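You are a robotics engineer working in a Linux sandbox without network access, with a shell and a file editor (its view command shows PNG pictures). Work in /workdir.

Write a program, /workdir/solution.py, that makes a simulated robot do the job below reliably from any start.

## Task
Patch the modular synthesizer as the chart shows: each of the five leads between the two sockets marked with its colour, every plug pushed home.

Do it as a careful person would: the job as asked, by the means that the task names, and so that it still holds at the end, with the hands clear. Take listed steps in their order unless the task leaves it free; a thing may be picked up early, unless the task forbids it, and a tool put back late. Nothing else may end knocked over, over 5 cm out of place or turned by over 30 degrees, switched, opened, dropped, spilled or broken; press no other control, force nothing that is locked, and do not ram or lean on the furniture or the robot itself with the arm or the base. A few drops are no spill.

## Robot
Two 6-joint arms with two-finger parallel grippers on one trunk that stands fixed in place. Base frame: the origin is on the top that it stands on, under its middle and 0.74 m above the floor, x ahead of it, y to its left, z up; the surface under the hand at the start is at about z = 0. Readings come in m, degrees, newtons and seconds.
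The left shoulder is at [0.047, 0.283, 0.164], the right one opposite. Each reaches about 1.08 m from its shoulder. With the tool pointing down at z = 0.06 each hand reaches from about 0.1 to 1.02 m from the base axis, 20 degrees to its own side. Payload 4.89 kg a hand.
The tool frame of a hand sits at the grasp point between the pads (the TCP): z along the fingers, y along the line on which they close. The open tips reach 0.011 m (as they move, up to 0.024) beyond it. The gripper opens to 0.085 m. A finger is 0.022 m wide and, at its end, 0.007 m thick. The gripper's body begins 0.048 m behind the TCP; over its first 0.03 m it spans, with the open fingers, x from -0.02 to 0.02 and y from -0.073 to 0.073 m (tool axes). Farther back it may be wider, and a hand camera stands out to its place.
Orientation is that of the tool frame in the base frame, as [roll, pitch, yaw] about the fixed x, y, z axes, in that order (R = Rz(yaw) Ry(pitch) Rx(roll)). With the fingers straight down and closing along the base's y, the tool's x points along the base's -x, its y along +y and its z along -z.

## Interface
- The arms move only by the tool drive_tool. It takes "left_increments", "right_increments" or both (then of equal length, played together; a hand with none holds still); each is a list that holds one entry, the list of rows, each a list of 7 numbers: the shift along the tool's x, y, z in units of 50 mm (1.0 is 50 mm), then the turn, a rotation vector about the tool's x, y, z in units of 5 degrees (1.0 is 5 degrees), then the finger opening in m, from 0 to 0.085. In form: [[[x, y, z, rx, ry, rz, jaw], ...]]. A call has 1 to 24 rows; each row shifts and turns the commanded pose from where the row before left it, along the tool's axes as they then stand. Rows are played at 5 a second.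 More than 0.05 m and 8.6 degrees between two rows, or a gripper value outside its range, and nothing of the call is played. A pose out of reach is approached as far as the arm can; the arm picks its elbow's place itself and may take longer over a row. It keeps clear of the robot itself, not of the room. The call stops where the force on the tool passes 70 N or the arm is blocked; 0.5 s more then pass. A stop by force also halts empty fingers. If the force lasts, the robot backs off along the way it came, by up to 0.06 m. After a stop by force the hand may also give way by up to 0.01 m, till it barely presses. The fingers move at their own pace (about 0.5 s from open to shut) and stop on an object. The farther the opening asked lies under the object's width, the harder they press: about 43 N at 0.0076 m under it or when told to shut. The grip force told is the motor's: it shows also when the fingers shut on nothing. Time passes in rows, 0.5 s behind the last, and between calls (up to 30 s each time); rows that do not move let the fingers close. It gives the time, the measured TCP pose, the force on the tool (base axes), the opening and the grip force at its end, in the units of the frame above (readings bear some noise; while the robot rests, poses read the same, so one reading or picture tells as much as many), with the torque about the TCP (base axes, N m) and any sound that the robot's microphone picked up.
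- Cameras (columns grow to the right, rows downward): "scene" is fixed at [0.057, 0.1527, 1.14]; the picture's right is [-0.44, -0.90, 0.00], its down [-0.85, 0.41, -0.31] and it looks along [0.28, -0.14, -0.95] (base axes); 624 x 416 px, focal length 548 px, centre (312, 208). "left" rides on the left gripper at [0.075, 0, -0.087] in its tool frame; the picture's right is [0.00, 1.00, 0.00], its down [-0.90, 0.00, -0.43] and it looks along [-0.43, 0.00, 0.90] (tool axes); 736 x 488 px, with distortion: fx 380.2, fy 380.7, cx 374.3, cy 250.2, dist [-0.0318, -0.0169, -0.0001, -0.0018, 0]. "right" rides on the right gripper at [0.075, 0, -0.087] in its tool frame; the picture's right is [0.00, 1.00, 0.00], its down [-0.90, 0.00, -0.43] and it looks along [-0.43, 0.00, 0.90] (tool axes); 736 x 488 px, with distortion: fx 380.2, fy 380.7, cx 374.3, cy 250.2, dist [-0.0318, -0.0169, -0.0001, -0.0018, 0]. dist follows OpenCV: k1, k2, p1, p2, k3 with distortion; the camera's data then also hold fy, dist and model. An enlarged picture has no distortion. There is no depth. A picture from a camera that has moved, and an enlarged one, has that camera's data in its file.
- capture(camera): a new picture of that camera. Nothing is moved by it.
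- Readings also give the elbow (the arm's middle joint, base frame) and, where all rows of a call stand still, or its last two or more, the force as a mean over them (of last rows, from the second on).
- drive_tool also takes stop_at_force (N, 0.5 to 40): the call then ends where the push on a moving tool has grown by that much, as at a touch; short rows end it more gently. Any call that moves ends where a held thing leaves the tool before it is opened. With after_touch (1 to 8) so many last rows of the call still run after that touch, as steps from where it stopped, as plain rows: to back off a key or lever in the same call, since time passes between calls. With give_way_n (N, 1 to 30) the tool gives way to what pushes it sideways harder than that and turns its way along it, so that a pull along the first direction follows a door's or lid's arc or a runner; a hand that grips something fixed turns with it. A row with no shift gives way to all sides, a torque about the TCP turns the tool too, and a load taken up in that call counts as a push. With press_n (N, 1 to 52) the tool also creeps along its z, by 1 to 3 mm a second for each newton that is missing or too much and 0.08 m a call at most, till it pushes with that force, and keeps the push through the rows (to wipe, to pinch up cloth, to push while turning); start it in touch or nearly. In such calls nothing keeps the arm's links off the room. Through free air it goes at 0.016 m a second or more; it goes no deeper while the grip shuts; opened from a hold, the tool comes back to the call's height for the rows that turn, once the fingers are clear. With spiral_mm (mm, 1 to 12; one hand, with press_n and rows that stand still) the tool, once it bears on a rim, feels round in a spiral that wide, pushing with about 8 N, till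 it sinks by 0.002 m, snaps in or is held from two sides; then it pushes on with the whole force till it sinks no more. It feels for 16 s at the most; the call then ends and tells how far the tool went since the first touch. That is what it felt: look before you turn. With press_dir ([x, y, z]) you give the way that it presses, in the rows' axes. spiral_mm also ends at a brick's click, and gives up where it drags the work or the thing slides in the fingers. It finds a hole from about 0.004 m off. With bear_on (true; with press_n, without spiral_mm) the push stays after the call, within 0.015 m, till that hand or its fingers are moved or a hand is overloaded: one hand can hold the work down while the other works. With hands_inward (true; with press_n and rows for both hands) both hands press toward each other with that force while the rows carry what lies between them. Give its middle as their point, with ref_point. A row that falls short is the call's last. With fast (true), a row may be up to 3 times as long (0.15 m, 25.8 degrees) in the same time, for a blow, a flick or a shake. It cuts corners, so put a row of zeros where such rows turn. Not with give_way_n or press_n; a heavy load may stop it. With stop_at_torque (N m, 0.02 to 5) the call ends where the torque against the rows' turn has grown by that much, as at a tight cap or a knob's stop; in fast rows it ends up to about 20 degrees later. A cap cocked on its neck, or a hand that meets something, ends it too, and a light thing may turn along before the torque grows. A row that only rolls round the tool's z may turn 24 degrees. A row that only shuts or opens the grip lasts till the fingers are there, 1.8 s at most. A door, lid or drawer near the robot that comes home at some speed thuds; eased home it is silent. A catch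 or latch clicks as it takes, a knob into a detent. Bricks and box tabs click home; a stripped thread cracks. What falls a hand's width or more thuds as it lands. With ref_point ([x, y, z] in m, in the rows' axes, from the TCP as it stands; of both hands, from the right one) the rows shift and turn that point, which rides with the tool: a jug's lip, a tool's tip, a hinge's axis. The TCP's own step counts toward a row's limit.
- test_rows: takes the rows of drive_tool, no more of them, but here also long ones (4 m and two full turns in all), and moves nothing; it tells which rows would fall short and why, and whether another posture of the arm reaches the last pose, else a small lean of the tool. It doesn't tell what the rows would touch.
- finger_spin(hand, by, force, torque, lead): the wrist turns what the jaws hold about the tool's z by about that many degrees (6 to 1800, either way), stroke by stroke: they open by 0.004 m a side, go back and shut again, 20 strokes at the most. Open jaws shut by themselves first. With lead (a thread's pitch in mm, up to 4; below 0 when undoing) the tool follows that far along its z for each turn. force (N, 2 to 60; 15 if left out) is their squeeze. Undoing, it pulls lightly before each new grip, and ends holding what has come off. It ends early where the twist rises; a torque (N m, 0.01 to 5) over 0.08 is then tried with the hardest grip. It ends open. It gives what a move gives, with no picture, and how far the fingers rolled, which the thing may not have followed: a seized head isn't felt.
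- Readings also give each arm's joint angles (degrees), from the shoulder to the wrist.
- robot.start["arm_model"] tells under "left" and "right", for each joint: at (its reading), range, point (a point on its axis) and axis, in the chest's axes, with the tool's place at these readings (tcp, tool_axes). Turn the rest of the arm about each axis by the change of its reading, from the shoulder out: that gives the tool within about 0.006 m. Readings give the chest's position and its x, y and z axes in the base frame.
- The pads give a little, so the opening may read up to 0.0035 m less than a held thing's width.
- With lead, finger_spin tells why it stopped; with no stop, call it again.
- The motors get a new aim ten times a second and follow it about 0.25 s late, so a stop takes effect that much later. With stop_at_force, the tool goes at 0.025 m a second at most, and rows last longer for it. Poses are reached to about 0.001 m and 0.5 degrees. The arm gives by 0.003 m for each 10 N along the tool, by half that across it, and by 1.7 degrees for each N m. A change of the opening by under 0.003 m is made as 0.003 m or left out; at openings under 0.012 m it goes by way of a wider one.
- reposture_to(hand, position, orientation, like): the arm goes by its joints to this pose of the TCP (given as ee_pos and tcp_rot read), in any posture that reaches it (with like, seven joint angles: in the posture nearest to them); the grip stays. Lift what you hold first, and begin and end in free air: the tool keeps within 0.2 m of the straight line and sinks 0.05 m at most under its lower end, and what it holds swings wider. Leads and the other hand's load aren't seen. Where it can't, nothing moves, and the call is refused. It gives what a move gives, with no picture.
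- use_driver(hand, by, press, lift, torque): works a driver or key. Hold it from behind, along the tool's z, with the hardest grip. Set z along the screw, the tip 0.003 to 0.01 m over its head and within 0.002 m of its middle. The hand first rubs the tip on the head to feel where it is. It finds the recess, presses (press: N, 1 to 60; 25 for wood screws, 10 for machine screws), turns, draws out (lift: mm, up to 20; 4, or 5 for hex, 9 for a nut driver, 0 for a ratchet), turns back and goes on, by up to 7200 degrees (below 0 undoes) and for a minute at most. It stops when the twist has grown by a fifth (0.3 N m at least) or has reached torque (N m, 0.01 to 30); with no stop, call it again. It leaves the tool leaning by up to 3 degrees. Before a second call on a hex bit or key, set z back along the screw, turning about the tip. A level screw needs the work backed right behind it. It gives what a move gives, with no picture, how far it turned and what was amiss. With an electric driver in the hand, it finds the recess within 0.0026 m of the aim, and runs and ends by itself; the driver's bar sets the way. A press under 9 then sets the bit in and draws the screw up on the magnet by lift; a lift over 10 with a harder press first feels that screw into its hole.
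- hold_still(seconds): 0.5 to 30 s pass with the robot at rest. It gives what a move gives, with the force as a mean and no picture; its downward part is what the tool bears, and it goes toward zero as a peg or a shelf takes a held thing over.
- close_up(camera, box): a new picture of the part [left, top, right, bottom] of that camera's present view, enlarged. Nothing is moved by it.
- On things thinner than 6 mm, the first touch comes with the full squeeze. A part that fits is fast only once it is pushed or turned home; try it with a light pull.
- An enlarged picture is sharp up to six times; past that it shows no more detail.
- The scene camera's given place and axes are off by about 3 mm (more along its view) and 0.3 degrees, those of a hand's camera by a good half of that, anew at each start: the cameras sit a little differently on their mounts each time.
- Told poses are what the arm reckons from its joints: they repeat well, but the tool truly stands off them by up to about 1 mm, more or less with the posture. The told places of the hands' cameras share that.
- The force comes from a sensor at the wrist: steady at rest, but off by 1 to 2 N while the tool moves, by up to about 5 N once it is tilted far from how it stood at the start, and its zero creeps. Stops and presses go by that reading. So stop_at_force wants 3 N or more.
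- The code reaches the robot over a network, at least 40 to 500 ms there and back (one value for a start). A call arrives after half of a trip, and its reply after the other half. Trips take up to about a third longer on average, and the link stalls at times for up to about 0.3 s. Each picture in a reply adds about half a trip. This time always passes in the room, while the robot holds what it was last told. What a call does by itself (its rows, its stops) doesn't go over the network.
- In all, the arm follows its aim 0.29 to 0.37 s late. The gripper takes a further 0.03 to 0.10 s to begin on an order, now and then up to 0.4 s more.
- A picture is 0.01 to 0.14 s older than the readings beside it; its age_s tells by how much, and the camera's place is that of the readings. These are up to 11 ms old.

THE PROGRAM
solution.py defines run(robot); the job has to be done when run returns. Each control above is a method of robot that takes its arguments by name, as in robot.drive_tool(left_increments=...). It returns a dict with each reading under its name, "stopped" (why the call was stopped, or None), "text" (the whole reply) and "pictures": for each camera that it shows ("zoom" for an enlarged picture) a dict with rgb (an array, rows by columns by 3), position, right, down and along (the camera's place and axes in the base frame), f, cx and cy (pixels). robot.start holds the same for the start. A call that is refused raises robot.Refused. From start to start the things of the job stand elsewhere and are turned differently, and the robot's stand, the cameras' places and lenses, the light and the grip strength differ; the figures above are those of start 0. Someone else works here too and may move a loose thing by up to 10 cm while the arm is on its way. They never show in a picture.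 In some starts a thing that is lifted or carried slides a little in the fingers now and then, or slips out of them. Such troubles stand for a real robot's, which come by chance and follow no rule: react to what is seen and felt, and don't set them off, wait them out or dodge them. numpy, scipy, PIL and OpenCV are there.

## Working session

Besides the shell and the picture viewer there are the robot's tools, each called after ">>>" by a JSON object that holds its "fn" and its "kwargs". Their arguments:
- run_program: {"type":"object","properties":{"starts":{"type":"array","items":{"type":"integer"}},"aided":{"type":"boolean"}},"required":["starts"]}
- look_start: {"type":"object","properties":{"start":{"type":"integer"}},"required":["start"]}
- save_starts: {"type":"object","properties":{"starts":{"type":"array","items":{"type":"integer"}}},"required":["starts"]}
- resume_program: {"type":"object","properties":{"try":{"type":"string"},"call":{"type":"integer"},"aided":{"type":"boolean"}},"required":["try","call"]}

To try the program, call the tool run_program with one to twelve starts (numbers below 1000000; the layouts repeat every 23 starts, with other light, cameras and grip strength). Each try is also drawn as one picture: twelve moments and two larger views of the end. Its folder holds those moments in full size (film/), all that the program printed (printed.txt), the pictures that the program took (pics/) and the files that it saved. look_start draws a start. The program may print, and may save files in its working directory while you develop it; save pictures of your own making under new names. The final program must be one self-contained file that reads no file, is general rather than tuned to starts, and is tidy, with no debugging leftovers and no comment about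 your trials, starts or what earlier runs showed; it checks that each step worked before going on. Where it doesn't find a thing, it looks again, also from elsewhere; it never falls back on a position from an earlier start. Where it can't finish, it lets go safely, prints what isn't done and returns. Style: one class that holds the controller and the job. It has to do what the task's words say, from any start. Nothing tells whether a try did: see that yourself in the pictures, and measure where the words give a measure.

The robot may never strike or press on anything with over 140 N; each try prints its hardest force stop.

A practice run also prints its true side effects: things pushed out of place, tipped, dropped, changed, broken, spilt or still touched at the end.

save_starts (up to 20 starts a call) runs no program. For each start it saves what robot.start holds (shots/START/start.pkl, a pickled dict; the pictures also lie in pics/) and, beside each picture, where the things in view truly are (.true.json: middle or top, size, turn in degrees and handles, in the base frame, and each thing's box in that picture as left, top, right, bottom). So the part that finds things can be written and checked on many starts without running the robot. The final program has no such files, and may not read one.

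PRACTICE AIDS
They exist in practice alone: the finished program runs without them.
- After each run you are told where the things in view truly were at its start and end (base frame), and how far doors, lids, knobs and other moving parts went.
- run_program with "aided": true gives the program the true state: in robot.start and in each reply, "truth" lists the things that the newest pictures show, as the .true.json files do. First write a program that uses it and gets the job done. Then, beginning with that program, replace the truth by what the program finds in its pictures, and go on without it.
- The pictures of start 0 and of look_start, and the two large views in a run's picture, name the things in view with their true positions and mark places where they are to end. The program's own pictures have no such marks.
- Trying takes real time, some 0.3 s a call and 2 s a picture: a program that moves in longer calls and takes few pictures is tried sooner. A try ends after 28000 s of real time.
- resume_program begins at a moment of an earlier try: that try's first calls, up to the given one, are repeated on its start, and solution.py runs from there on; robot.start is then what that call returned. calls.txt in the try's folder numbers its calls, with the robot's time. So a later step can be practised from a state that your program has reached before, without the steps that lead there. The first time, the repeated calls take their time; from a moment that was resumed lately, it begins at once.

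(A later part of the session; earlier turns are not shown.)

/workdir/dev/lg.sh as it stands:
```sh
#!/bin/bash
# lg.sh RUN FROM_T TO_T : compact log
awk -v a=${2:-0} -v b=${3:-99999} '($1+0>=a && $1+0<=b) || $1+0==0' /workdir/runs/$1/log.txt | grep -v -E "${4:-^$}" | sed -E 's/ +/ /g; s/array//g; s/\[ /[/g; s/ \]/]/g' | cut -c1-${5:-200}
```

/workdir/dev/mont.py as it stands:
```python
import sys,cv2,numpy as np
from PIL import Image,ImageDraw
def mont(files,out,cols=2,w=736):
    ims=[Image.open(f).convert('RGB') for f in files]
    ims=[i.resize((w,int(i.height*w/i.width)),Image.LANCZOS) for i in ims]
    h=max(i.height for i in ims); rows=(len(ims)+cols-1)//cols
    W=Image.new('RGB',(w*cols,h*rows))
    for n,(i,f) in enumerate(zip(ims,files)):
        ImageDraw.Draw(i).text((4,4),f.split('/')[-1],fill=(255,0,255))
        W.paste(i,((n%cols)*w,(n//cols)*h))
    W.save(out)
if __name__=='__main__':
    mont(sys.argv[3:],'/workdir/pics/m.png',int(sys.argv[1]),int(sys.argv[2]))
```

>>> {"fn": "run_program", "kwargs": {"starts": [0,1,2,3,4,5,8,11]}}

```text
start 0: the program ran to its end; ended at 1097 s after 627 calls; force stops 0; side effects: none; picture: runs/015_start0/film.png
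truly, at the start (base frame, m): red patch lead middle [0.225, 0.267, 0.003]; red patch plug middle [0.186, 0.143, 0.007], turned 26.0 degrees; red patch plug middle [0.233, 0.137, 0.007], turned 161.0 degrees; yellow patch lead middle [0.315, 0.361, 0.003]; yellow patch plug middle [0.268, 0.241, 0.007], turned 8.0 degrees; yellow patch plug middle [0.314, 0.232, 0.007], turned 162.0 degrees; blue patch lead middle [0.194, -0.329, 0.003]; blue patch plug middle [0.123, -0.22, 0.007], turned 12.0 degrees; blue patch plug middle [0.168, -0.201, 0.007], turned -140.0 degrees; green patch lead middle [0.563, 0.398, 0.003]; green patch plug middle [0.487, 0.293, 0.007], turned 104.0 degrees; green patch plug middle [0.531, 0.273, 0.007], turned 121.0 degrees; purple patch lead middle [0.431, -0.383, 0.003]; purple patch plug middle [0.401, -0.257, 0.007], turned -20.0 degrees; purple patch plug middle [0.449, -0.254, 0.007], turned -14.0 degrees; patch chart middle [0.625, -0.022, 0.133], turned -90.0 degrees
truly, at the end (base frame, m): red patch lead middle [0.432, 0.137, 0.103]; red patch plug middle [0.387, 0.133, 0.066], turned -76.0 degrees; red patch plug middle [0.387, 0.059, 0.066], turned -50.0 degrees; yellow patch lead middle [0.378, 0.03, 0.123]; yellow patch plug middle [0.387, -0.089, 0.066], turned -127.0 degrees; yellow patch plug middle [0.337, 0.133, 0.066], turned -158.0 degrees; blue patch lead middle [0.414, 0.054, 0.117]; blue patch plug middle [0.337, 0.059, 0.066], turned -135.0 degrees; blue patch plug middle [0.387, -0.015, 0.066], turned -120.0 degrees; green patch lead middle [0.314, -0.109, 0.157]; green patch plug middle [0.287, -0.015, 0.066], turned 26.0 degrees; green patch plug middle [0.387, -0.163, 0.066], turned 79.0 degrees; purple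 patch lead middle [0.374, -0.176, 0.104]; purple patch plug middle [0.337, -0.163, 0.066], turned 85.0 degrees; purple patch plug middle [0.337, -0.089, 0.066], turned -6.0 degrees
168 s: the rows must be a list of 1 to 24 entries
262 s: the rows must be a list of 1 to 24 entries
372 s: the rows must be a list of 1 to 24 entries
471 s: the rows must be a list of 1 to 24 entries
581 s: the rows must be a list of 1 to 24 entries
671 s: the rows must be a list of 1 to 24 entries
778 s: the rows must be a list of 1 to 24 entries
867 s: the rows must be a list of 1 to 24 entries
976 s: the rows must be a list of 1 to 24 entries
1082 s: the rows must be a list of 1 to 24 entries
1096 s: no free way was found
{1: 'purple', 3: 'purple', 2: 'green', 5: 'green', 12: 'red', 10: 'red', 9: 'blue', 7: 'blue', 11: 'yellow', 4: 'yellow'} 1337

start 1: the program ran to its end; ended at 1003 s after 642 calls; force stops 78, the hardest at 127 N; side effects: patch green is still touched; picture: runs/015_start1/film.png
truly, at the start (base frame, m): yellow patch lead middle [0.446, 0.399, 0.006]; yellow patch plug middle [0.364, 0.302, 0.007], turned -25.0 degrees; yellow patch plug middle [0.403, 0.274, 0.007], turned -46.0 degrees; blue patch lead middle [0.241, -0.35, 0.003]; blue patch plug middle [0.187, -0.232, 0.007], turned 4.0 degrees; blue patch plug middle [0.233, -0.22, 0.007], turned -148.0 degrees; green patch lead middle [0.479, 0.393, 0.005]; green patch plug middle [0.512, 0.267, 0.007], turned -157.0 degrees; green patch plug middle [0.563, 0.292, 0.007], turned -152.0 degrees; purple patch lead middle [0.449, -0.444, 0.003]; purple patch plug middle [0.359, -0.35, 0.007], turned 11.0 degrees; purple patch plug middle [0.399, -0.324, 0.007], turned 16.0 degrees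; patch chart middle [0.624, -0.019, 0.133], turned -92.0 degrees
truly, at the end (base frame, m): red patch lead middle [0.45, 0.101, 0.097]; red patch plug middle [0.387, 0.133, 0.066], turned 58.0 degrees; red patch plug middle [0.387, 0.059, 0.066], turned -140.0 degrees; yellow patch lead middle [0.358, 0.031, 0.108]; yellow patch plug middle [0.387, -0.089, 0.066], turned -146.0 degrees; yellow patch plug middle [0.337, 0.133, 0.066], turned 139.0 degrees; blue patch lead middle [0.241, -0.35, 0.003]; blue patch plug middle [0.187, -0.232, 0.007], turned 4.0 degrees; blue patch plug middle [0.233, -0.22, 0.007], turned -148.0 degrees; green patch lead middle [0.351, -0.13, 0.164]; green patch plug middle [0.386, -0.165, 0.085], turned 110.0 degrees; green patch plug middle [0.287, -0.015, 0.067], turned 141.0 degrees; purple patch lead middle [0.336, -0.187, 0.099]; purple patch plug middle [0.337, -0.163, 0.066], turned 126.0 degrees; patch chart middle [0.624, -0.019, 0.133], turned -92.0 degrees
: stopped in row 4 (right hand): the force on the to
939 s: a move was stopped: stopped in row 4 (right hand): the force on the to
942 s: a move was stopped: stopped in row 4 (right hand): the force on the to
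944 s: a move was stopped: stopped in row 4 (right hand): the force on the to
946 s: a move was stopped: stopped in row 4 (right hand): the force on the to
948 s: a move was stopped: stopped in row 4 (right hand): the force on the to
950 s: a move was stopped: stopped in row 4 (right hand): the force on the to
953 s: a move was stopped: stopped in row 4 (right hand): the force on the to
955 s: a move was stopped: stopped in row 4 (right hand): the force on the to
957 s: a move was stopped: stopped in row 4 (right hand): the force on the to
959 s: a move was stopped: stopped in row 4 (right hand): the force on the to
961 s: a move was stopped: stopped in row 4 (right hand): the force on the to
964 s: a move was stopped: stopped in row 4 (right hand): the force on the to
966 s: a move was stopped: stopped in row 4 (right hand): the force on the to
968 s: a move was stopped: stopped in row 4 (right hand): the force on the to
970 s: a move was stopped: stopped in row 4 (right hand): the force on the to
972 s: a move was stopped: stopped in row 4 (right hand): the force on the to
974 s: a move was stopped: stopped in row 4 (right hand): the force on the to
977 s: a move was stopped: stopped in row 4 (right hand): the force on the to
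979 s: a move was stopped: stopped in row 4 (right hand): the force on the to
981 s: a move was stopped: stopped in row 4 (right hand): the force on the to
983 s: a move was stopped: stopped in row 4 (right hand): the force on the to
985 s: a move was stopped: stopped in row 4 (right hand): the force on the to
987 s: a move was stopped: stopped in row 4 (right hand): the force on the to
989 s: a move was stopped: stopped in row 4 (right hand): the force on the to
991 s: a move was stopped: stopped in row 4 (right hand): the force on the to
994 s: a move was stopped: stopped in row 4 (right hand): the force on the to
996 s: a move was stopped: stopped in row 4 (right hand): the force on the to
998 s: a move was stopped: stopped in row 4 (right hand): the force on the to
1000 s: a move was stopped: stopped in row 4 (right hand): the force on the to
1003 s: a move was stopped: stopped in row 4 (right hand): the force on the to
{1: 'purple', 3: 'purple', 2: 'green', 5: 'green', 10: 'red', 12: 'red', 11: 'yellow', 4: 'yellow'} 1460

start 2: the program ran to its end; ended at 1627 s after 912 calls; force stops 1, the hardest at 104 N; side effects: none; picture: runs/015_start2/film.png
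truly, at the start (base frame, m): yellow patch lead middle [0.405, 0.419, 0.003]; yellow patch plug middle [0.371, 0.294, 0.007], turned 15.0 degrees; yellow patch plug middle [0.419, 0.29, 0.007], turned 168.0 degrees; blue patch lead middle [0.233, -0.415, 0.003]; blue patch plug middle [0.211, -0.287, 0.007], turned -141.0 degrees; green patch lead middle [0.553, 0.382, 0.003]; green patch plug middle [0.526, 0.255, 0.007], turned 127.0 degrees; green patch plug middle [0.574, 0.254, 0.007], turned 145.0 degrees; purple patch lead middle [0.523, -0.445, 0.003]; purple patch plug middle [0.432, -0.352, 0.007], turned 11.0 degrees; purple patch plug middle [0.472, -0.325, 0.007], turned 16.0 degrees; patch chart middle [0.628, -0.029, 0.133], turned -87.0 degrees
truly, at the end (base frame, m): red patch lead middle [0.416, 0.146, 0.125]; red patch plug middle [0.387, 0.059, 0.066], turned -72.0 degrees; red patch plug middle [0.387, 0.133, 0.066], turned 119.0 degrees; yellow patch lead middle [0.315, 0.006, 0.123]; yellow patch plug middle [0.337, 0.133, 0.066], turned -70.0 degrees; yellow patch plug middle [0.387, -0.089, 0.066], turned 60.0 degrees; blue patch lead middle [0.329, 0.162, 0.081]; blue patch plug middle [0.337, 0.059, 0.066], turned 160.0 degrees; blue patch plug middle [0.356, 0.205, 0.011], turned -101.0 degrees; green patch lead middle [0.357, -0.075, 0.178]; green patch plug middle [0.387, -0.163, 0.066], turned 124.0 degrees; purple patch lead middle [0.379, -0.175, 0.1]; purple patch plug middle [0.337, -0.163, 0.066], turned 89.0 degrees; purple patch plug middle [0.337, -0.089, 0.066], turned -8.0 degrees
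167 s: the rows must be a list of 1 to 24 entries
254 s: the rows must be a list of 1 to 24 entries
362 s: the rows must be a list of 1 to 24 entries
464 s: the rows must be a list of 1 to 24 entries
496 s: the right arm fell short of its aim
523 s: the right arm fell short of its aim
553 s: the right arm fell short of its aim
588 s: the right arm fell short of its aim
695 s: the rows must be a list of 1 to 24 entries
734 s: no free way was found
844 s: the rows must be a list of 1 to 24 entries
944 s: the rows must be a list of 1 to 24 entries
1033 s: the rows must be a list of 1 to 24 entries
1128 s: the rows must be a list of 1 to 24 entries
1221 s: the rows must be a list of 1 to 24 entries
1238 s: no free way was found
1262 s: the blue plug is no longer where it was seen
1320 s: a move was stopped: stopped in row 7 (left hand): the force on the too
1439 s: the blue plug did not go home
1547 s: the rows must be a list of 1 to 24 entries
1568 s: the blue plug is no longer where it was seen
1589 s: the blue plug is no longer where it was seen
1618 s: the blue plug is no longer where it was seen
{1: 'purple', 3: 'purple', 2: 'green', 5: 'green', 4: 'yellow', 11: 'yellow', 10: 'red', 12: 'red', 9: 'blue'} 2124

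start 3: the program ran to its end; ended at 1115 s after 629 calls; force stops 0; side effects: none; picture: runs/015_start3/film.png
truly, at the start (base frame, m): red patch lead middle [0.171, 0.248, 0.003]; yellow patch lead middle [0.39, 0.399, 0.003]; yellow patch plug middle [0.355, 0.274, 0.007], turned 14.0 degrees; yellow patch plug middle [0.403, 0.27, 0.007], turned 168.0 degrees; blue patch lead middle [0.221, -0.422, 0.003]; blue patch plug middle [0.248, -0.295, 0.007], turned -32.0 degrees; blue patch plug middle [0.292, -0.313, 0.007], turned 175.0 degrees; green patch lead middle [0.485, 0.354, 0.003]; green patch plug middle [0.453, 0.229, 0.007], turned 125.0 degrees; green patch plug middle [0.5, 0.226, 0.007], turned 142.0 degrees; purple patch lead middle [0.47, -0.394, 0.003]; purple patch plug middle [0.409, -0.279, 0.007], turned -5.0 degrees; purple patch plug middle [0.455, -0.265, 0.007], turned 0.0 degrees; patch chart middle [0.634, 0.104, 0.133], turned -90.0 degrees
truly, at the end (base frame, m): red patch lead middle [0.351, 0.141, 0.095]; red patch plug middle [0.387, 0.059, 0.066], turned 146.0 degrees; red patch plug middle [0.387, 0.133, 0.066], turned -79.0 degrees; yellow patch lead middle [0.379, 0.025, 0.121]; yellow patch plug middle [0.337, 0.133, 0.066], turned -16.0 degrees; yellow patch plug middle [0.387, -0.089, 0.066], turned 70.0 degrees; blue patch lead middle [0.4, 0.071, 0.138]; blue patch plug middle [0.337, 0.059, 0.066], turned -101.0 degrees; blue patch plug middle [0.387, -0.015, 0.066], turned -100.0 degrees; green patch lead middle [0.307, -0.135, 0.113]; green patch plug middle [0.287, -0.015, 0.066], turned 24.0 degrees; green patch plug middle [0.387, -0.163, 0.066], turned 81.0 degrees; purple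 patch lead middle [0.377, -0.174, 0.103]; purple patch plug middle [0.337, -0.163, 0.066], turned 88.0 degrees; purple patch plug middle [0.337, -0.089, 0.066], turned -2.0 degrees
169 s: the rows must be a list of 1 to 24 entries
259 s: the rows must be a list of 1 to 24 entries
368 s: the rows must be a list of 1 to 24 entries
454 s: the rows must be a list of 1 to 24 entries
553 s: the rows must be a list of 1 to 24 entries
643 s: the rows must be a list of 1 to 24 entries
745 s: the rows must be a list of 1 to 24 entries
838 s: the rows must be a list of 1 to 24 entries
938 s: the rows must be a list of 1 to 24 entries
977 s: no free way was found
1084 s: the rows must be a list of 1 to 24 entries
{1: 'purple', 3: 'purple', 2: 'green', 5: 'green', 12: 'red', 10: 'red', 4: 'yellow', 11: 'yellow', 9: 'blue', 7: 'blue'} 1385

start 4: the program ran to its end; ended at 1107 s after 637 calls; force stops 9, the hardest at 117 N; side effects: patch green is still touched; picture: runs/015_start4/film.png
truly, at the start (base frame, m): red patch lead middle [0.237, 0.316, 0.003]; red patch plug middle [0.192, 0.194, 0.007], turned 23.0 degrees; red patch plug middle [0.239, 0.186, 0.007], turned 158.0 degrees; yellow patch lead middle [0.345, 0.398, 0.003]; yellow patch plug middle [0.352, 0.269, 0.007], turned 33.0 degrees; yellow patch plug middle [0.398, 0.28, 0.007], turned -174.0 degrees; blue patch plug middle [0.328, -0.333, 0.007], turned -166.0 degrees; green patch lead middle [0.588, 0.391, 0.003]; green patch plug middle [0.522, 0.28, 0.007], turned 108.0 degrees; green patch plug middle [0.567, 0.263, 0.007], turned 126.0 degrees; purple patch lead middle [0.447, -0.443, 0.003]; purple patch plug middle [0.382, -0.331, 0.007], turned -3.0 degrees; purple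 patch plug middle [0.427, -0.315, 0.007], turned 2.0 degrees; patch chart middle [0.615, -0.044, 0.133], turned -89.0 degrees
truly, at the end (base frame, m): red patch lead middle [0.436, 0.139, 0.113]; red patch plug middle [0.387, 0.133, 0.066], turned -100.0 degrees; red patch plug middle [0.387, 0.059, 0.066], turned -25.0 degrees; yellow patch lead middle [0.379, 0.035, 0.128]; yellow patch plug middle [0.387, -0.089, 0.066], turned -138.0 degrees; yellow patch plug middle [0.337, 0.133, 0.066], turned -132.0 degrees; blue patch lead middle [0.416, 0.052, 0.137]; blue patch plug middle [0.337, 0.059, 0.066], turned -131.0 degrees; blue patch plug middle [0.387, -0.015, 0.066], turned -119.0 degrees; green patch lead middle [0.322, -0.154, 0.163]; green patch plug middle [0.386, -0.165, 0.083], turned 103.0 degrees; green patch plug middle [0.287, -0.016, 0.081], turned 142.0 degrees; purple patch lead middle [0.339, -0.188, 0.098]; purple patch plug middle [0.337, -0.089, 0.066], turned -171.0 degrees; purple patch plug middle [0.337, -0.163, 0.066], turned 128.0 degrees; patch chart middle [0.615, -0.044, 0.133], turned -89.0 degrees
166 s: the rows must be a list of 1 to 24 entries
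257 s: the rows must be a list of 1 to 24 entries
361 s: the rows must be a list of 1 to 24 entries
448 s: the rows must be a list of 1 to 24 entries
547 s: the rows must be a list of 1 to 24 entries
632 s: the rows must be a list of 1 to 24 entries
733 s: the rows must be a list of 1 to 24 entries
770 s: no free way was found
886 s: the rows must be a list of 1 to 24 entries
982 s: the rows must be a list of 1 to 24 entries
1084 s: the rows must be a list of 1 to 24 entries
1086 s: a move was stopped: stopped in row 5 (right hand): the force on the to
1089 s: a move was stopped: stopped in row 5 (right hand): the force on the to
1091 s: a move was stopped: stopped in row 6 (right hand): the force on the to
1094 s: a move was stopped: stopped in row 5 (right hand): the force on the to
1097 s: a move was stopped: stopped in row 9 (right hand): the force on the to
1099 s: a move was stopped: stopped in row 6 (right hand): the force on the to
1102 s: a move was stopped: stopped in row 4 (right hand): the force on the to
1104 s: a move was stopped: stopped in row 6 (right hand): the force on the to
1107 s: a move was stopped: stopped in row 5 (right hand): the force on the to
{1: 'purple', 3: 'purple', 2: 'green', 5: 'green', 12: 'red', 9: 'red', 8: 'blue', 7: 'blue', 11: 'yellow', 4: 'yellow'} 1356

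start 5: the program ran to its end; ended at 1302 s after 756 calls; force stops 4, the hardest at 95 N; side effects: none; picture: runs/015_start5/film.png
truly, at the start (base frame, m): red patch lead middle [0.224, 0.353, 0.003]; red patch plug middle [0.133, 0.26, 0.007], turned -1.0 degrees; red patch plug middle [0.173, 0.234, 0.007], turned 134.0 degrees; yellow patch lead middle [0.396, 0.376, 0.003]; yellow patch plug middle [0.306, 0.281, 0.007], turned -14.0 degrees; yellow patch plug middle [0.348, 0.257, 0.007], turned 136.0 degrees; blue patch lead middle [0.21, -0.298, 0.003]; blue patch plug middle [0.117, -0.207, 0.007], turned 25.0 degrees; blue patch plug middle [0.157, -0.18, 0.007], turned -127.0 degrees; green patch lead middle [0.488, 0.386, 0.003]; green patch plug middle [0.45, 0.264, 0.007], turned 39.0 degrees; green patch plug middle [0.497, 0.255, 0.007], turned 141.0 degrees; purple patch lead middle [0.396, -0.424, 0.003]; purple patch plug middle [0.336, -0.309, 0.007], turned -6.0 degrees; purple patch plug middle [0.382, -0.295, 0.007], turned 0.0 degrees; patch chart middle [0.543, -0.015, 0.133], turned -93.0 degrees
truly, at the end (base frame, m): red patch lead middle [0.404, 0.105, 0.101]; red patch plug middle [0.337, 0.133, 0.066], turned 78.0 degrees; red patch plug middle [0.337, 0.059, 0.066], turned -131.0 degrees; yellow patch lead middle [0.279, 0.012, 0.135]; yellow patch plug middle [0.287, 0.133, 0.066], turned 37.0 degrees; yellow patch plug middle [0.337, -0.089, 0.066], turned 79.0 degrees; blue patch lead middle [0.358, 0.057, 0.145]; blue patch plug middle [0.287, 0.059, 0.066], turned -130.0 degrees; blue patch plug middle [0.337, -0.015, 0.066], turned -88.0 degrees; green patch lead middle [0.276, -0.121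, 0.146]; green patch plug middle [0.237, -0.015, 0.066], turned -74.0 degrees; purple patch lead middle [0.306, -0.199, 0.077]; purple patch plug middle [0.287, -0.089, 0.066], turned -170.0 degrees
162 s: the rows must be a list of 1 to 24 entries
248 s: the rows must be a list of 1 to 24 entries
352 s: the rows must be a list of 1 to 24 entries
383 s: the fingers did not close on the green pin
464 s: the rows must be a list of 1 to 24 entries
554 s: the rows must be a list of 1 to 24 entries
642 s: the rows must be a list of 1 to 24 entries
740 s: the rows must be a list of 1 to 24 entries
775 s: the yellow plug is no longer where it was seen
800 s: the yellow plug is no longer where it was seen
830 s: the yellow plug is no longer where it was seen
936 s: the rows must be a list of 1 to 24 entries
974 s: the fingers did not close on the blue pin
1002 s: the blue plug is no longer where it was seen
1087 s: the rows must be a list of 1 to 24 entries
1120 s: no free way was found
1135 s: a move was stopped: stopped in row 7 (right hand): the force on the to
1139 s: a move was stopped: stopped in row 5 (right hand): the force on the to
1142 s: a move was stopped: stopped in row 4 (right hand): the force on the to
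1146 s: a move was stopped: stopped in row 5 (right hand): the force on the to
1146 s: no free way was found
1183 s: no free way was found
1288 s: the rows must be a list of 1 to 24 entries
1298 s: no free way was found
{1: 'purple', 3: 'purple', 2: 'green', 5: 'green', 10: 'red', 12: 'red', 4: 'yellow', 9: 'blue', 7: 'blue', 11: 'yellow'} 1531

start 8: the program ran to its end; ended at 1137 s after 634 calls; force stops 0; side effects: none; picture: runs/015_start8/film.png
truly, at the start (base frame, m): red patch lead middle [0.235, 0.349, 0.003]; red patch plug middle [0.233, 0.219, 0.007], turned 43.0 degrees; red patch plug middle [0.281, 0.227, 0.007], turned 178.0 degrees; yellow patch lead middle [0.341, 0.415, 0.003]; yellow patch plug middle [0.333, 0.286, 0.007], turned 26.0 degrees; yellow patch plug middle [0.381, 0.292, 0.007], turned -180.0 degrees; blue patch lead middle [0.305, -0.466, 0.005]; blue patch plug middle [0.272, -0.341, 0.007], turned -176.0 degrees; blue patch plug middle [0.332, -0.335, 0.007], turned -180.0 degrees; green patch lead middle [0.56, 0.379, 0.003]; green patch plug middle [0.486, 0.272, 0.007], turned 105.0 degrees; green patch plug middle [0.53, 0.253, 0.007], turned 122.0 degrees; purple patch lead middle [0.36, -0.406, 0.003]; purple patch plug middle [0.393, -0.286, 0.007], turned 157.0 degrees; purple patch plug middle [0.444, -0.299, 0.007], turned -54.0 degrees; patch chart middle [0.613, -0.028, 0.133], turned -91.0 degrees
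truly, at the end (base frame, m): red patch lead middle [0.407, 0.154, 0.103]; red patch plug middle [0.387, 0.133, 0.066], turned 70.0 degrees; red patch plug middle [0.387, 0.059, 0.066], turned -121.0 degrees; yellow patch lead middle [0.368, 0.012, 0.117]; yellow patch plug middle [0.337, 0.133, 0.066], turned 106.0 degrees; yellow patch plug middle [0.387, -0.089, 0.066], turned 70.0 degrees; blue patch lead middle [0.416, 0.052, 0.11]; blue patch plug middle [0.337, 0.059, 0.066], turned -136.0 degrees; blue patch plug middle [0.387, -0.015, 0.066], turned -146.0 degrees; green patch lead middle [0.314, -0.137, 0.101]; green patch plug middle [0.387, -0.163, 0.066], turned 127.0 degrees; green patch plug middle [0.287, -0.015, 0.066], turned -151.0 degrees; purple patch lead middle [0.38, -0.175, 0.099]; purple patch plug middle [0.337, -0.163, 0.066], turned 105.0 degrees; purple patch plug middle [0.337, -0.089, 0.066], turned -17.0 degrees
170 s: the rows must be a list of 1 to 24 entries
261 s: the rows must be a list of 1 to 24 entries
366 s: the rows must be a list of 1 to 24 entries
401 s: the fingers did not close on the green pin
488 s: the rows must be a list of 1 to 24 entries
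589 s: the rows must be a list of 1 to 24 entries
678 s: the rows must be a list of 1 to 24 entries
785 s: the rows must be a list of 1 to 24 entries
883 s: the rows must be a list of 1 to 24 entries
998 s: the rows must be a list of 1 to 24 entries
1095 s: the rows must be a list of 1 to 24 entries
{0: 'purple', 3: 'purple', 1: 'green', 5: 'green', 10: 'red', 12: 'red', 9: 'blue', 7: 'blue', 4: 'yellow', 11: 'yellow'} 1381

start 11: the program ran to its end; ended at 1104 s after 624 calls; force stops 0; side effects: none; picture: runs/015_start11/film.png
truly, at the start (base frame, m): red patch lead middle [0.264, 0.417, 0.003]; red patch plug middle [0.246, 0.288, 0.007], turned 36.0 degrees; yellow patch lead middle [0.342, 0.478, 0.003]; yellow patch plug middle [0.332, 0.349, 0.007], turned 26.0 degrees; yellow patch plug middle [0.379, 0.354, 0.007], turned 179.0 degrees; blue patch lead middle [0.259, -0.393, 0.003]; blue patch plug middle [0.27, -0.263, 0.007], turned -26.0 degrees; blue patch plug middle [0.316, -0.276, 0.007], turned -178.0 degrees; green patch lead middle [0.534, 0.468, 0.003]; green patch plug middle [0.447, 0.371, 0.007], turned 97.0 degrees; green patch plug middle [0.488, 0.346, 0.007], turned 115.0 degrees; purple patch lead middle [0.36, -0.377, 0.003]; purple patch plug middle [0.395, -0.252, 0.007], turned -51.0 degrees; purple patch plug middle [0.438, -0.273, 0.007], turned -44.0 degrees; patch chart middle [0.622, 0.041, 0.133], turned -90.0 degrees
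truly, at the end (base frame, m): red patch lead middle [0.361, 0.204, 0.098]; red patch plug middle [0.387, 0.109, 0.066], turned -166.0 degrees; red patch plug middle [0.387, 0.183, 0.066], turned -99.0 degrees; yellow patch lead middle [0.316, 0.047, 0.128]; yellow patch plug middle [0.387, -0.039, 0.066], turned 80.0 degrees; yellow patch plug middle [0.337, 0.183, 0.066], turned 135.0 degrees; blue patch lead middle [0.392, 0.122, 0.147]; blue patch plug middle [0.337, 0.109, 0.066], turned -111.0 degrees; blue patch plug middle [0.387, 0.035, 0.066], turned -73.0 degrees; green patch lead middle [0.304, -0.066, 0.143]; green patch plug middle [0.287, 0.035, 0.066], turned 23.0 degrees; green patch plug middle [0.387, -0.113, 0.066], turned 79.0 degrees; purple patch lead middle [0.375, -0.127, 0.102]; purple patch plug middle [0.337, -0.113, 0.066], turned 91.0 degrees; purple patch plug middle [0.337, -0.039, 0.066], turned -6.0 degrees
173 s: the rows must be a list of 1 to 24 entries
265 s: the rows must be a list of 1 to 24 entries
370 s: the rows must be a list of 1 to 24 entries
460 s: the rows must be a list of 1 to 24 entries
568 s: the rows must be a list of 1 to 24 entries
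657 s: the rows must be a list of 1 to 24 entries
763 s: the rows must be a list of 1 to 24 entries
779 s: no free way was found
790 s: no free way was found
799 s: no free way was found
906 s: the rows must be a list of 1 to 24 entries
998 s: the rows must be a list of 1 to 24 entries
1085 s: the rows must be a list of 1 to 24 entries
1099 s: no free way was found
{1: 'purple', 3: 'purple', 2: 'green', 5: 'green', 12: 'red', 10: 'red', 9: 'blue', 4: 'yellow', 11: 'yellow', 7: 'blue'} 1330
```

```bash
cd /workdir; grep -n -m1 -B12 "STOP stopped" runs/015_start1/log.txt | cut -c1-220 | sed -E 's/ +/ /g' | tail -5; echo; for s in 1 2 4 5; do echo == $s; grep -n -E "force on the tool" runs/015_start$s/log.txt | grep STOP | head -3 | cut -c1-330; done; ls runs/015_start1 | head -5
```

```text
103- 143.9 at right [ 335.19 -160.08 146.58] err [ 0.15 -0.07 -0.07] 0.271 F [-0.7 -0.2 0.8] w 0.014 j [ 33. -8. 130. 121. 105. 93.]
104- 143.9 snap v020_r
105- 143.9 hold (0.87, 13, array([ 0.28, -0.11, -0.25]), array([ 0.01, 0.01, -0. ]))
106- 145.7 at right [ 335.49 -159.78 136.78] err [0.49 0.17 0.32] 0.419 F [-1. -0.3 1.1] w 0.014 j [ 33. -7. 130. 122. 105. 93.]
107: 147.4 STOP stopped in row 5 (right hand): the force on the tool changed by as much as was asked; the commanded pose now lies on the row's line, as far along as the tool got

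== 1
107: 147.4 STOP stopped in row 5 (right hand): the force on the tool changed by as much as was asked; the commanded pose now lies on the row's line, as far along as the tool got
490: 710.6 STOP stopped in row 5 (left hand): the force on the tool changed by as much as was asked; the commanded pose now lies on the row's line, as far along as the tool got
559: 831.5 STOP stopped in row 6 (right hand): the force on the tool passed its limit at 82 N (the readings are from after the stop); the commanded pose is now the measured one
== 2
288: 435.3 STOP stopped in row 5 (left hand): the force on the tool changed by as much as was asked; the commanded pose now lies on the row's line, as far along as the tool got
624: 921.4 STOP stopped in row 5 (left hand): the force on the tool changed by as much as was asked; the commanded pose now lies on the row's line, as far along as the tool got
904:1319.8 STOP stopped in row 7 (left hand): the force on the tool passed its limit at 104 N (the readings are from after the stop); the commanded pose is now the measured one
== 4
702:1086.2 STOP stopped in row 5 (right hand): the force on the tool passed its limit at 108 N (the readings are from after the stop); the commanded pose is now the measured one
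704:1088.7 STOP stopped in row 5 (right hand): the force on the tool passed its limit at 112 N (the readings are from after the stop); the commanded pose is now the measured one
706:1091.2 STOP stopped in row 6 (right hand): the force on the tool passed its limit at 91 N (the readings are from after the stop); the commanded pose is now the measured one
== 5
108: 142.0 STOP stopped in row 5 (right hand): the force on the tool changed by as much as was asked; the commanded pose now lies on the row's line, as far along as the tool got
237: 330.7 STOP stopped in row 5 (right hand): the force on the tool changed by as much as was asked; the commanded pose now lies on the row's line, as far along as the tool got
812:1134.6 STOP stopped in row 7 (right hand): the force on the tool passed its limit at 84 N (the readings are from after the stop); the commanded pose is now the measured one
calls.txt
film
film.png
log.txt
pics
```

```bash
cd /workdir && for s in 0 1 2 3 4 5 8 11; do echo == $s; grep -E "pushed|COVER|SNAG" runs/015_start$s/log.txt | sed -E 's/ +/ /g' | awk '/COVER/{ if ($4!="None" && $4+0<14) printf("[cover %s %s@%s] ",$3,$4,$1); next} {print}' | cut -c1-130 | head -14; done | head -70
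```

```text
== 0
 160.3 pushed 7:0 10:0 11:5 13:8 14:15 14:21 20:13 22:15 27:11 30:11 32:15* 32:24* 42.300
 253.7 pushed 7:-0 10:1 11:4 14:4 17:4 18:7 19:12 22:12 24:12 28:12 30:14* 30:21* 30:28* 42.700
[cover 2 8.062@282.3]  363.3 pushed 7:0 10:0 12:2 14:3 17:3 19:9 20:12 24:9 27:10 30:10* 31:17* 31:25* 42.200
 463.5 pushed 3:-0 4:2 8:0 11:3 12:6 15:7 17:7 18:13 20:16 21:21 26:16 29:15 31:17* 31:24* 42.400
 555.7 pushed 0:1 0:9 0:16 0:25 42.800
 572.7 pushed 7:1 10:2 11:5 14:5 17:6 19:10 21:10 24:10 27:10 30:11* 30:18* 30:26* 42.600
 663.2 pushed 6:0 10:1 11:4 12:7 17:5 18:9 19:13 20:16 24:14 27:14 30:14* 30:20* 31:27* 43.200
 753.1 pushed 0:1 0:8 1:16 1:23 42.600
 770.1 pushed 7:0 9:1 11:6 12:9 15:8 17:11 19:15 20:20 22:21 26:18 29:18* 30:23* 42.800
 859.3 pushed 7:0 10:0 12:5 15:5 17:6 19:11 19:15 20:20 25:16 28:15 31:17* 31:25* 43.000
 949.1 pushed 1:1 1:8 1:15 1:23 43.200
 967.3 pushed 7:0 10:1 11:5 13:7 16:6 18:11 20:14 23:12 26:12 28:11 31:14* 31:21* 31:30* 42.900
1073.5 pushed 7:0 10:2 12:5 15:3 17:4 19:8 21:9 24:10 28:10 30:10* 30:19* 30:27* 43.100
== 1
 162.3 pushed 1:0 1:8 7:0 10:0 11:4 14:3 17:3 18:10 19:15 20:20 25:13 28:13 30:15* 30:24* 41.600
 253.3 pushed 6:1 10:1 13:4 14:5 19:3 19:7 21:10 23:12 26:12 30:10* 32:14* 32:21* 32:27* 42.200
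 355.3 pushed 6:1 10:1 11:4 12:8 16:8 18:10 19:16 20:19 24:18 26:18 30:18* 30:24* 41.800
 440.6 pushed 6:2 10:2 11:4 14:5 16:6 18:8 19:13 20:17 23:16 26:16 29:16* 30:19* 31:27* 41.600
 538.4 pushed 6:1 9:1 12:3 15:3 18:5 19:8 21:9 24:9 27:9 30:11* 30:18* 30:24* 42.300
 625.3 pushed 7:1 9:1 11:4 14:3 17:4 18:8 19:13 20:18 25:12 28:13 30:16* 30:22* 41.600
 725.6 pushed 1:0 1:5 6:2 9:1 11:5 12:10 16:7 17:13 18:16 19:21 20:26 27:17 30:16* 30:24* 41.200
 821.1 pushed 7:1 10:0 12:4 15:5 18:5 19:10 20:14 23:15 26:15 29:15 30:19* 31:27* 41.600
== 2
 159.3 pushed 7:0 9:2 11:7 14:6 16:6 18:13 19:18 21:18 25:18 28:17 29:21* 29:28* 42.900
 245.5 pushed 7:0 9:1 10:4 13:4 17:6 17:11 18:14 19:18 24:15 27:15 29:15* 29:23* 42.600
[cover 2 0.000@271.5]  354.2 pushed 7:1 9:2 10:5 14:4 16:4 17:10 18:15 19:21 25:16 28:15 29:17* 29:27* 42.600
 438.7 pushed 0:1 0:8 0:16 0:22 43.300
 456.5 pushed 6:1 8:1 11:5 12:8 16:6 17:10 19:15 22:12 25:12 28:12 30:12* 30:20* 30:28* 43.200
[cover 4 6.708@606.8]  687.2 pushed 7:1 10:2 11:6 15:5 17:6 18:10 19:15 22:15 26:13 29:13* 29:18* 29:28* 43.200
 835.9 pushed 7:0 9:0 11:6 14:4 17:6 18:10 19:14 23:13 25:13 28:13* 30:20* 30:28* 42.800
[cover 9 9.000@853.1]  936.2 pushed 2:0 4:0 7:0 10:2 12:6 15:4 17:7 19:12 20:16 23:14 26:13 29:14* 30:22* 30:30* 43.000
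1025.7 pushed 7:0 10:2 11:5 14:4 17:5 18:10 19:15 22:14 25:12 28:11* 29:20* 29:27* 42.600
1120.5 pushed 8:1 10:2 11:6 15:5 16:5 18:10 19:15 19:20 23:17 26:16 30:16* 30:24* 42.700
[cover 12 1.000@1140.9] 1213.2 pushed 7:1 9:2 11:4 14:5 16:6 18:8 20:12 22:13 25:13 27:15 30:15* 30:22* 42.900
[cover 7 0.000@1244.1] [cover 7 0.000@1274.0] 1432.3 pushed 6:4 8:4 11:5 13:6 16:7 18:9 19:12 21:12 23:15 25:17 30:14 32:17 33:22 
1539.0 pushed 7:-1 9:1 11:5 14:4 17:5 18:9 19:14 19:18 25:12 27:14 29:18* 29:25* 42.900
== 3
 160.5 pushed 7:0 9:1 11:4 13:4 17:5 18:10 19:16 21:16 25:14 28:15* 29:19* 30:28* 34.800
 251.1 pushed 7:-0 9:0 12:4 14:4 17:5 18:9 19:13 22:13 25:13 28:13 30:16* 30:22* 34.600
[cover 2 8.246@273.5]  360.6 pushed 1:-1 4:-0 7:-0 9:3 11:7 14:6 16:8 17:14 18:19 22:17 25:16 29:14* 29:21* 30:28* 34.500
 446.1 pushed 7:1 10:2 11:4 14:5 16:5 18:9 19:13 20:18 24:15 27:16 30:15* 30:22* 30:29* 34.600
 545.0 pushed 7:-0 10:2 12:3 15:3 17:6 19:9 21:10 25:9 27:9 29:13* 29:19* 29:27* 35.000
 634.7 pushed 7:-0 9:1 12:2 15:2 17:5 18:8 21:9 24:8 27:9 29:9* 29:16* 29:22* 34.800
[cover 11 0.000@650.9]  737.2 pushed 7:1 10:1 11:4 14:6 17:6 17:10 19:13 24:12 26:12 30:12* 30:20* 30:28* 34.700
[cover 11 0.000@752.9]  830.3 pushed 7:1 10:1 12:4 15:3 17:5 19:8 21:11 24:11 26:13 29:10* 30:16* 30:24* 35.100
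[cover 9 9.849@845.7]  929.9 pushed 6:0 9:2 11:5 14:6 17:8 18:12 19:18 19:22 24:17 27:17 29:20* 29:28* 35.100
[cover 7 11.180@946.5] [cover 7 12.000@1005.5] 1076.7 pushed 7:1 9:2 11:3 15:3 17:4 19:9 21:10 24:10 27:10 29:12* 29:19* 29:25* 34
== 4
 158.4 pushed 7:1 9:1 11:5 14:5 17:6 18:10 20:16 23:14 26:14 29:13* 30:19* 30:26* 38.500
 248.6 pushed 6:1 9:0 11:3 12:8 16:5 18:7 19:11 20:17 21:21 25:16 28:16 31:18* 31:25* 38.800
 352.9 pushed 7:1 10:2 11:5 14:4 17:5 18:10 19:16 23:14 26:14 29:14* 30:20* 30:26* 38.800
 440.3 pushed 6:0 9:1 11:3 13:7 15:7 18:7 20:12 20:16 24:15 27:14 30:14 31:18* 31:25* 38.900
 538.8 pushed 7:0 9:2 11:5 14:4 16:8 18:10 21:11 23:10 27:9 29:13* 29:21* 30:27* 38.600
 624.2 pushed 7:0 9:2 11:4 14:4 16:6 17:11 19:13 23:11 24:14 28:12* 29:19* 29:25* 38.900
 724.9 pushed 7:0 9:2 11:6 14:4 17:6 18:11 19:15 19:20 25:15 27:15 30:18* 30:26* 38.700
 877.1 pushed 7:0 9:1 12:3 14:3 16:6 17:10 19:12 23:10 26:10 29:10* 29:16* 29:23* 38.600
 974.2 pushed 7:0 9:2 12:3 15:3 17:6 19:9 21:9 25:9 27:9 29:11* 29:20* 29:27* 38.700
1075.2 pushed 7:0 9:2 11:3 15:4 17:7 18:11 22:11 24:11 27:11 29:14* 29:21* 29:29* 38.800
== 5
 154.8 pushed 2:-1 4:-0 7:0 11:1 12:4 16:4 17:8 20:10 22:9 25:9 29:8* 30:14* 30:23* 31.800
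 240.4 pushed 7:0 9:1 11:2 13:7 16:4 18:7 19:12 20:16 24:14 28:14 30:13* 31:19* 31:26* 31.800
 344.6 pushed 2:0 2:5 7:0 10:0 12:4 15:5 18:5 19:10 22:12 24:12 28:11 30:12* 30:20* 31:28* 32.200
 455.9 pushed 7:0 10:0 11:2 14:4 17:4 19:8 20:12 22:14 25:12 29:12 31:14* 31:21* 31:28* 31.900
 546.2 pushed 6:-0 9:0 11:3 14:4 17:4 18:8 19:11 22:12 25:13 28:14 30:15* 30:23* 31.900
 634.0 pushed 6:1 10:1 11:4 14:6 17:6 18:9 19:13 20:17 24:16 27:14 30:15* 30:22* 30:28* 31.700
 732.8 pushed 7:-0 10:0 12:4 14:6 18:6 18:12 21:14 24:12 27:12 30:12* 31:18* 31:28* 31.900
 928.0 pushed 7:1 10:2 12:5 15:4 18:5 19:10 21:13 23:13 26:13 29:13* 30:19* 30:27* 32.200
1078.8 pushed 6:0 9:1 11:4 13:5 16:5 18:9 19:14 20:19 23:17 26:16 30:17* 30:23* 31.700
1280.3 pushed 6:-0 10:0 11:4 14:5 16:5 18:8 19:15 20:22 25:15 28:16 31:17* 31:27* 31.600
```

```bash
cd /workdir && dev/lg.sh 015_start1 800 834 'cand' 190; echo; dev/lg.sh 015_start4 1056 1089 'cand' 190; ls runs/015_start1/s08*.jpg runs/015_start4/s10*.jpg | head -20
```

```text
 803.1 at right [387.89 -92.48 227.78] err [-0.09 -0.49 0.67] 0.252 F [-0.3 0.5 0.1] w 0.014 j [20. -6. 114. 106. 76. -100.]
 803.1 INSERT right yellow 4 [386.2 -88.89 60.77] [-0.5 0.87 0.]
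 805.1 at right [388.09 -91.38 147.18] err [0.11 0.61 0.07] 0.401 F [0.3 0. 0.2] w 0.014 j [20. -0. 122. 119. 75. -100.]
 805.1 snap v087_r
 805.1 hold (0.93, 14, ([0.07, 0.13, -0.26]), ([0., 0., -0.]))
 806.7 at right [388.69 -92.28 136.88] err [0.64 -0.17 0.02] 0.484 F [-0.1 -0.5 0.5] w 0.014 j [20. 0. 123. 121. 76. -100.]
 821.1 pushed 7:1 10:0 12:4 15:5 18:5 19:10 20:14 23:15 26:15 29:15 30:19* 31:27* 41.600
 823.8 jaw right 0.028 0.028 0.100 [-0.6 -0.2 0.4]
 825.9 snap v088_r
 825.9 standing 4 (1.0, 22, ([0.28, 0.27, -0.82]))
 828.8 SETBACK the rows must be a list of 1 to 24 entries
 831.5 STOP stopped in row 6 (right hand): the force on the tool passed its limit at 82 N (the readings are from after the stop); the commanded pose is now the measured one
 831.5 SETBACK a move was stopped: stopped in row 6 (right hand): the force on the tool passed its limit at 82 N (the readings are from after the stop); the commanded pose is now the measure
 834.0 STOP stopped in row 5 (right hand): the force on the tool passed its limit at 114 N (the readings are from after the stop); the commanded pose is now the measured one
 834.0 SETBACK a move was stopped: stopped in row 5 (right hand): the force on the tool passed its limit at 114 N (the readings are from after the stop); the commanded pose is now the measur

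1057.1 at right [389.48 -91.39 227.44] err [0.4 -0.09 1.18] 0.164 F [0.4 0.5 0.4] w 0.014 j [20. -5. 113. 105. 75. -100.]
1057.1 INSERT right yellow 4 [387.24 -88.11 60.42] [-0.5 0.87 0.]
1059.1 at right [389.98 -91.19 146.64] err [0.9 0.11 0.38] 0.164 F [0.3 -0.2 0.9] w 0.014 j [20. -0. 121. 119. 75. -100.]
1059.1 snap v110_r
1059.1 hold (1.0, 16, ([-0.17, 0.09, -0.97]), ([0.01, 0. , -0.]))
1060.8 at right [389.48 -91.99 135.24] err [0.25 -0.43 -0.02] 0.335 F [0.5 -0.2 1.] w 0.014 j [20. 1. 123. 121. 75. -100.]
1075.2 pushed 7:0 9:2 11:3 15:4 17:7 18:11 22:11 24:11 27:11 29:14* 29:21* 29:29* 38.800
1078.3 jaw right 0.028 0.028 0.100 [0.3 -0.1 0.7]
1080.6 snap v111_r
1080.6 standing 4 (1.0, 22, ([-0.62, -0.34, -1.08]))
1083.5 SETBACK the rows must be a list of 1 to 24 entries
1086.2 STOP stopped in row 5 (right hand): the force on the tool passed its limit at 108 N (the readings are from after the stop); the commanded pose is now the measured one
1086.2 SETBACK a move was stopped: stopped in row 5 (right hand): the force on the tool passed its limit at 108 N (the readings are from after the stop); the commanded pose is now the measur
1088.7 STOP stopped in row 5 (right hand): the force on the tool passed its limit at 112 N (the readings are from after the stop); the commanded pose is now the measured one
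1088.7 SETBACK a move was stopped: stopped in row 5 (right hand): the force on the tool passed its limit at 112 N (the readings are from after the stop); the commanded pose is now the measur
runs/015_start1/s0828.jpg
runs/015_start1/s0831.jpg
runs/015_start1/s0834.jpg
runs/015_start1/s0836.jpg
runs/015_start1/s0838.jpg
runs/015_start1/s0841.jpg
runs/015_start1/s0843.jpg
runs/015_start1/s0846.jpg
runs/015_start1/s0848.jpg
runs/015_start1/s0850.jpg
runs/015_start1/s0853.jpg
runs/015_start1/s0855.jpg
runs/015_start1/s0857.jpg
runs/015_start1/s0860.jpg
runs/015_start1/s0862.jpg
runs/015_start1/s0864.jpg
runs/015_start1/s0867.jpg
runs/015_start1/s0869.jpg
runs/015_start1/s0871.jpg
runs/015_start1/s0874.jpg
```

```bash
cd /workdir && python3 dev/mont.py 3 520 runs/015_start1/s0828.jpg runs/015_start1/s0831.jpg runs/015_start1/v088_r.jpg runs/015_start4/s1083.jpg runs/015_start4/s1086.jpg runs/015_start4/v111_r.jpg
```

```text
(no output)
```

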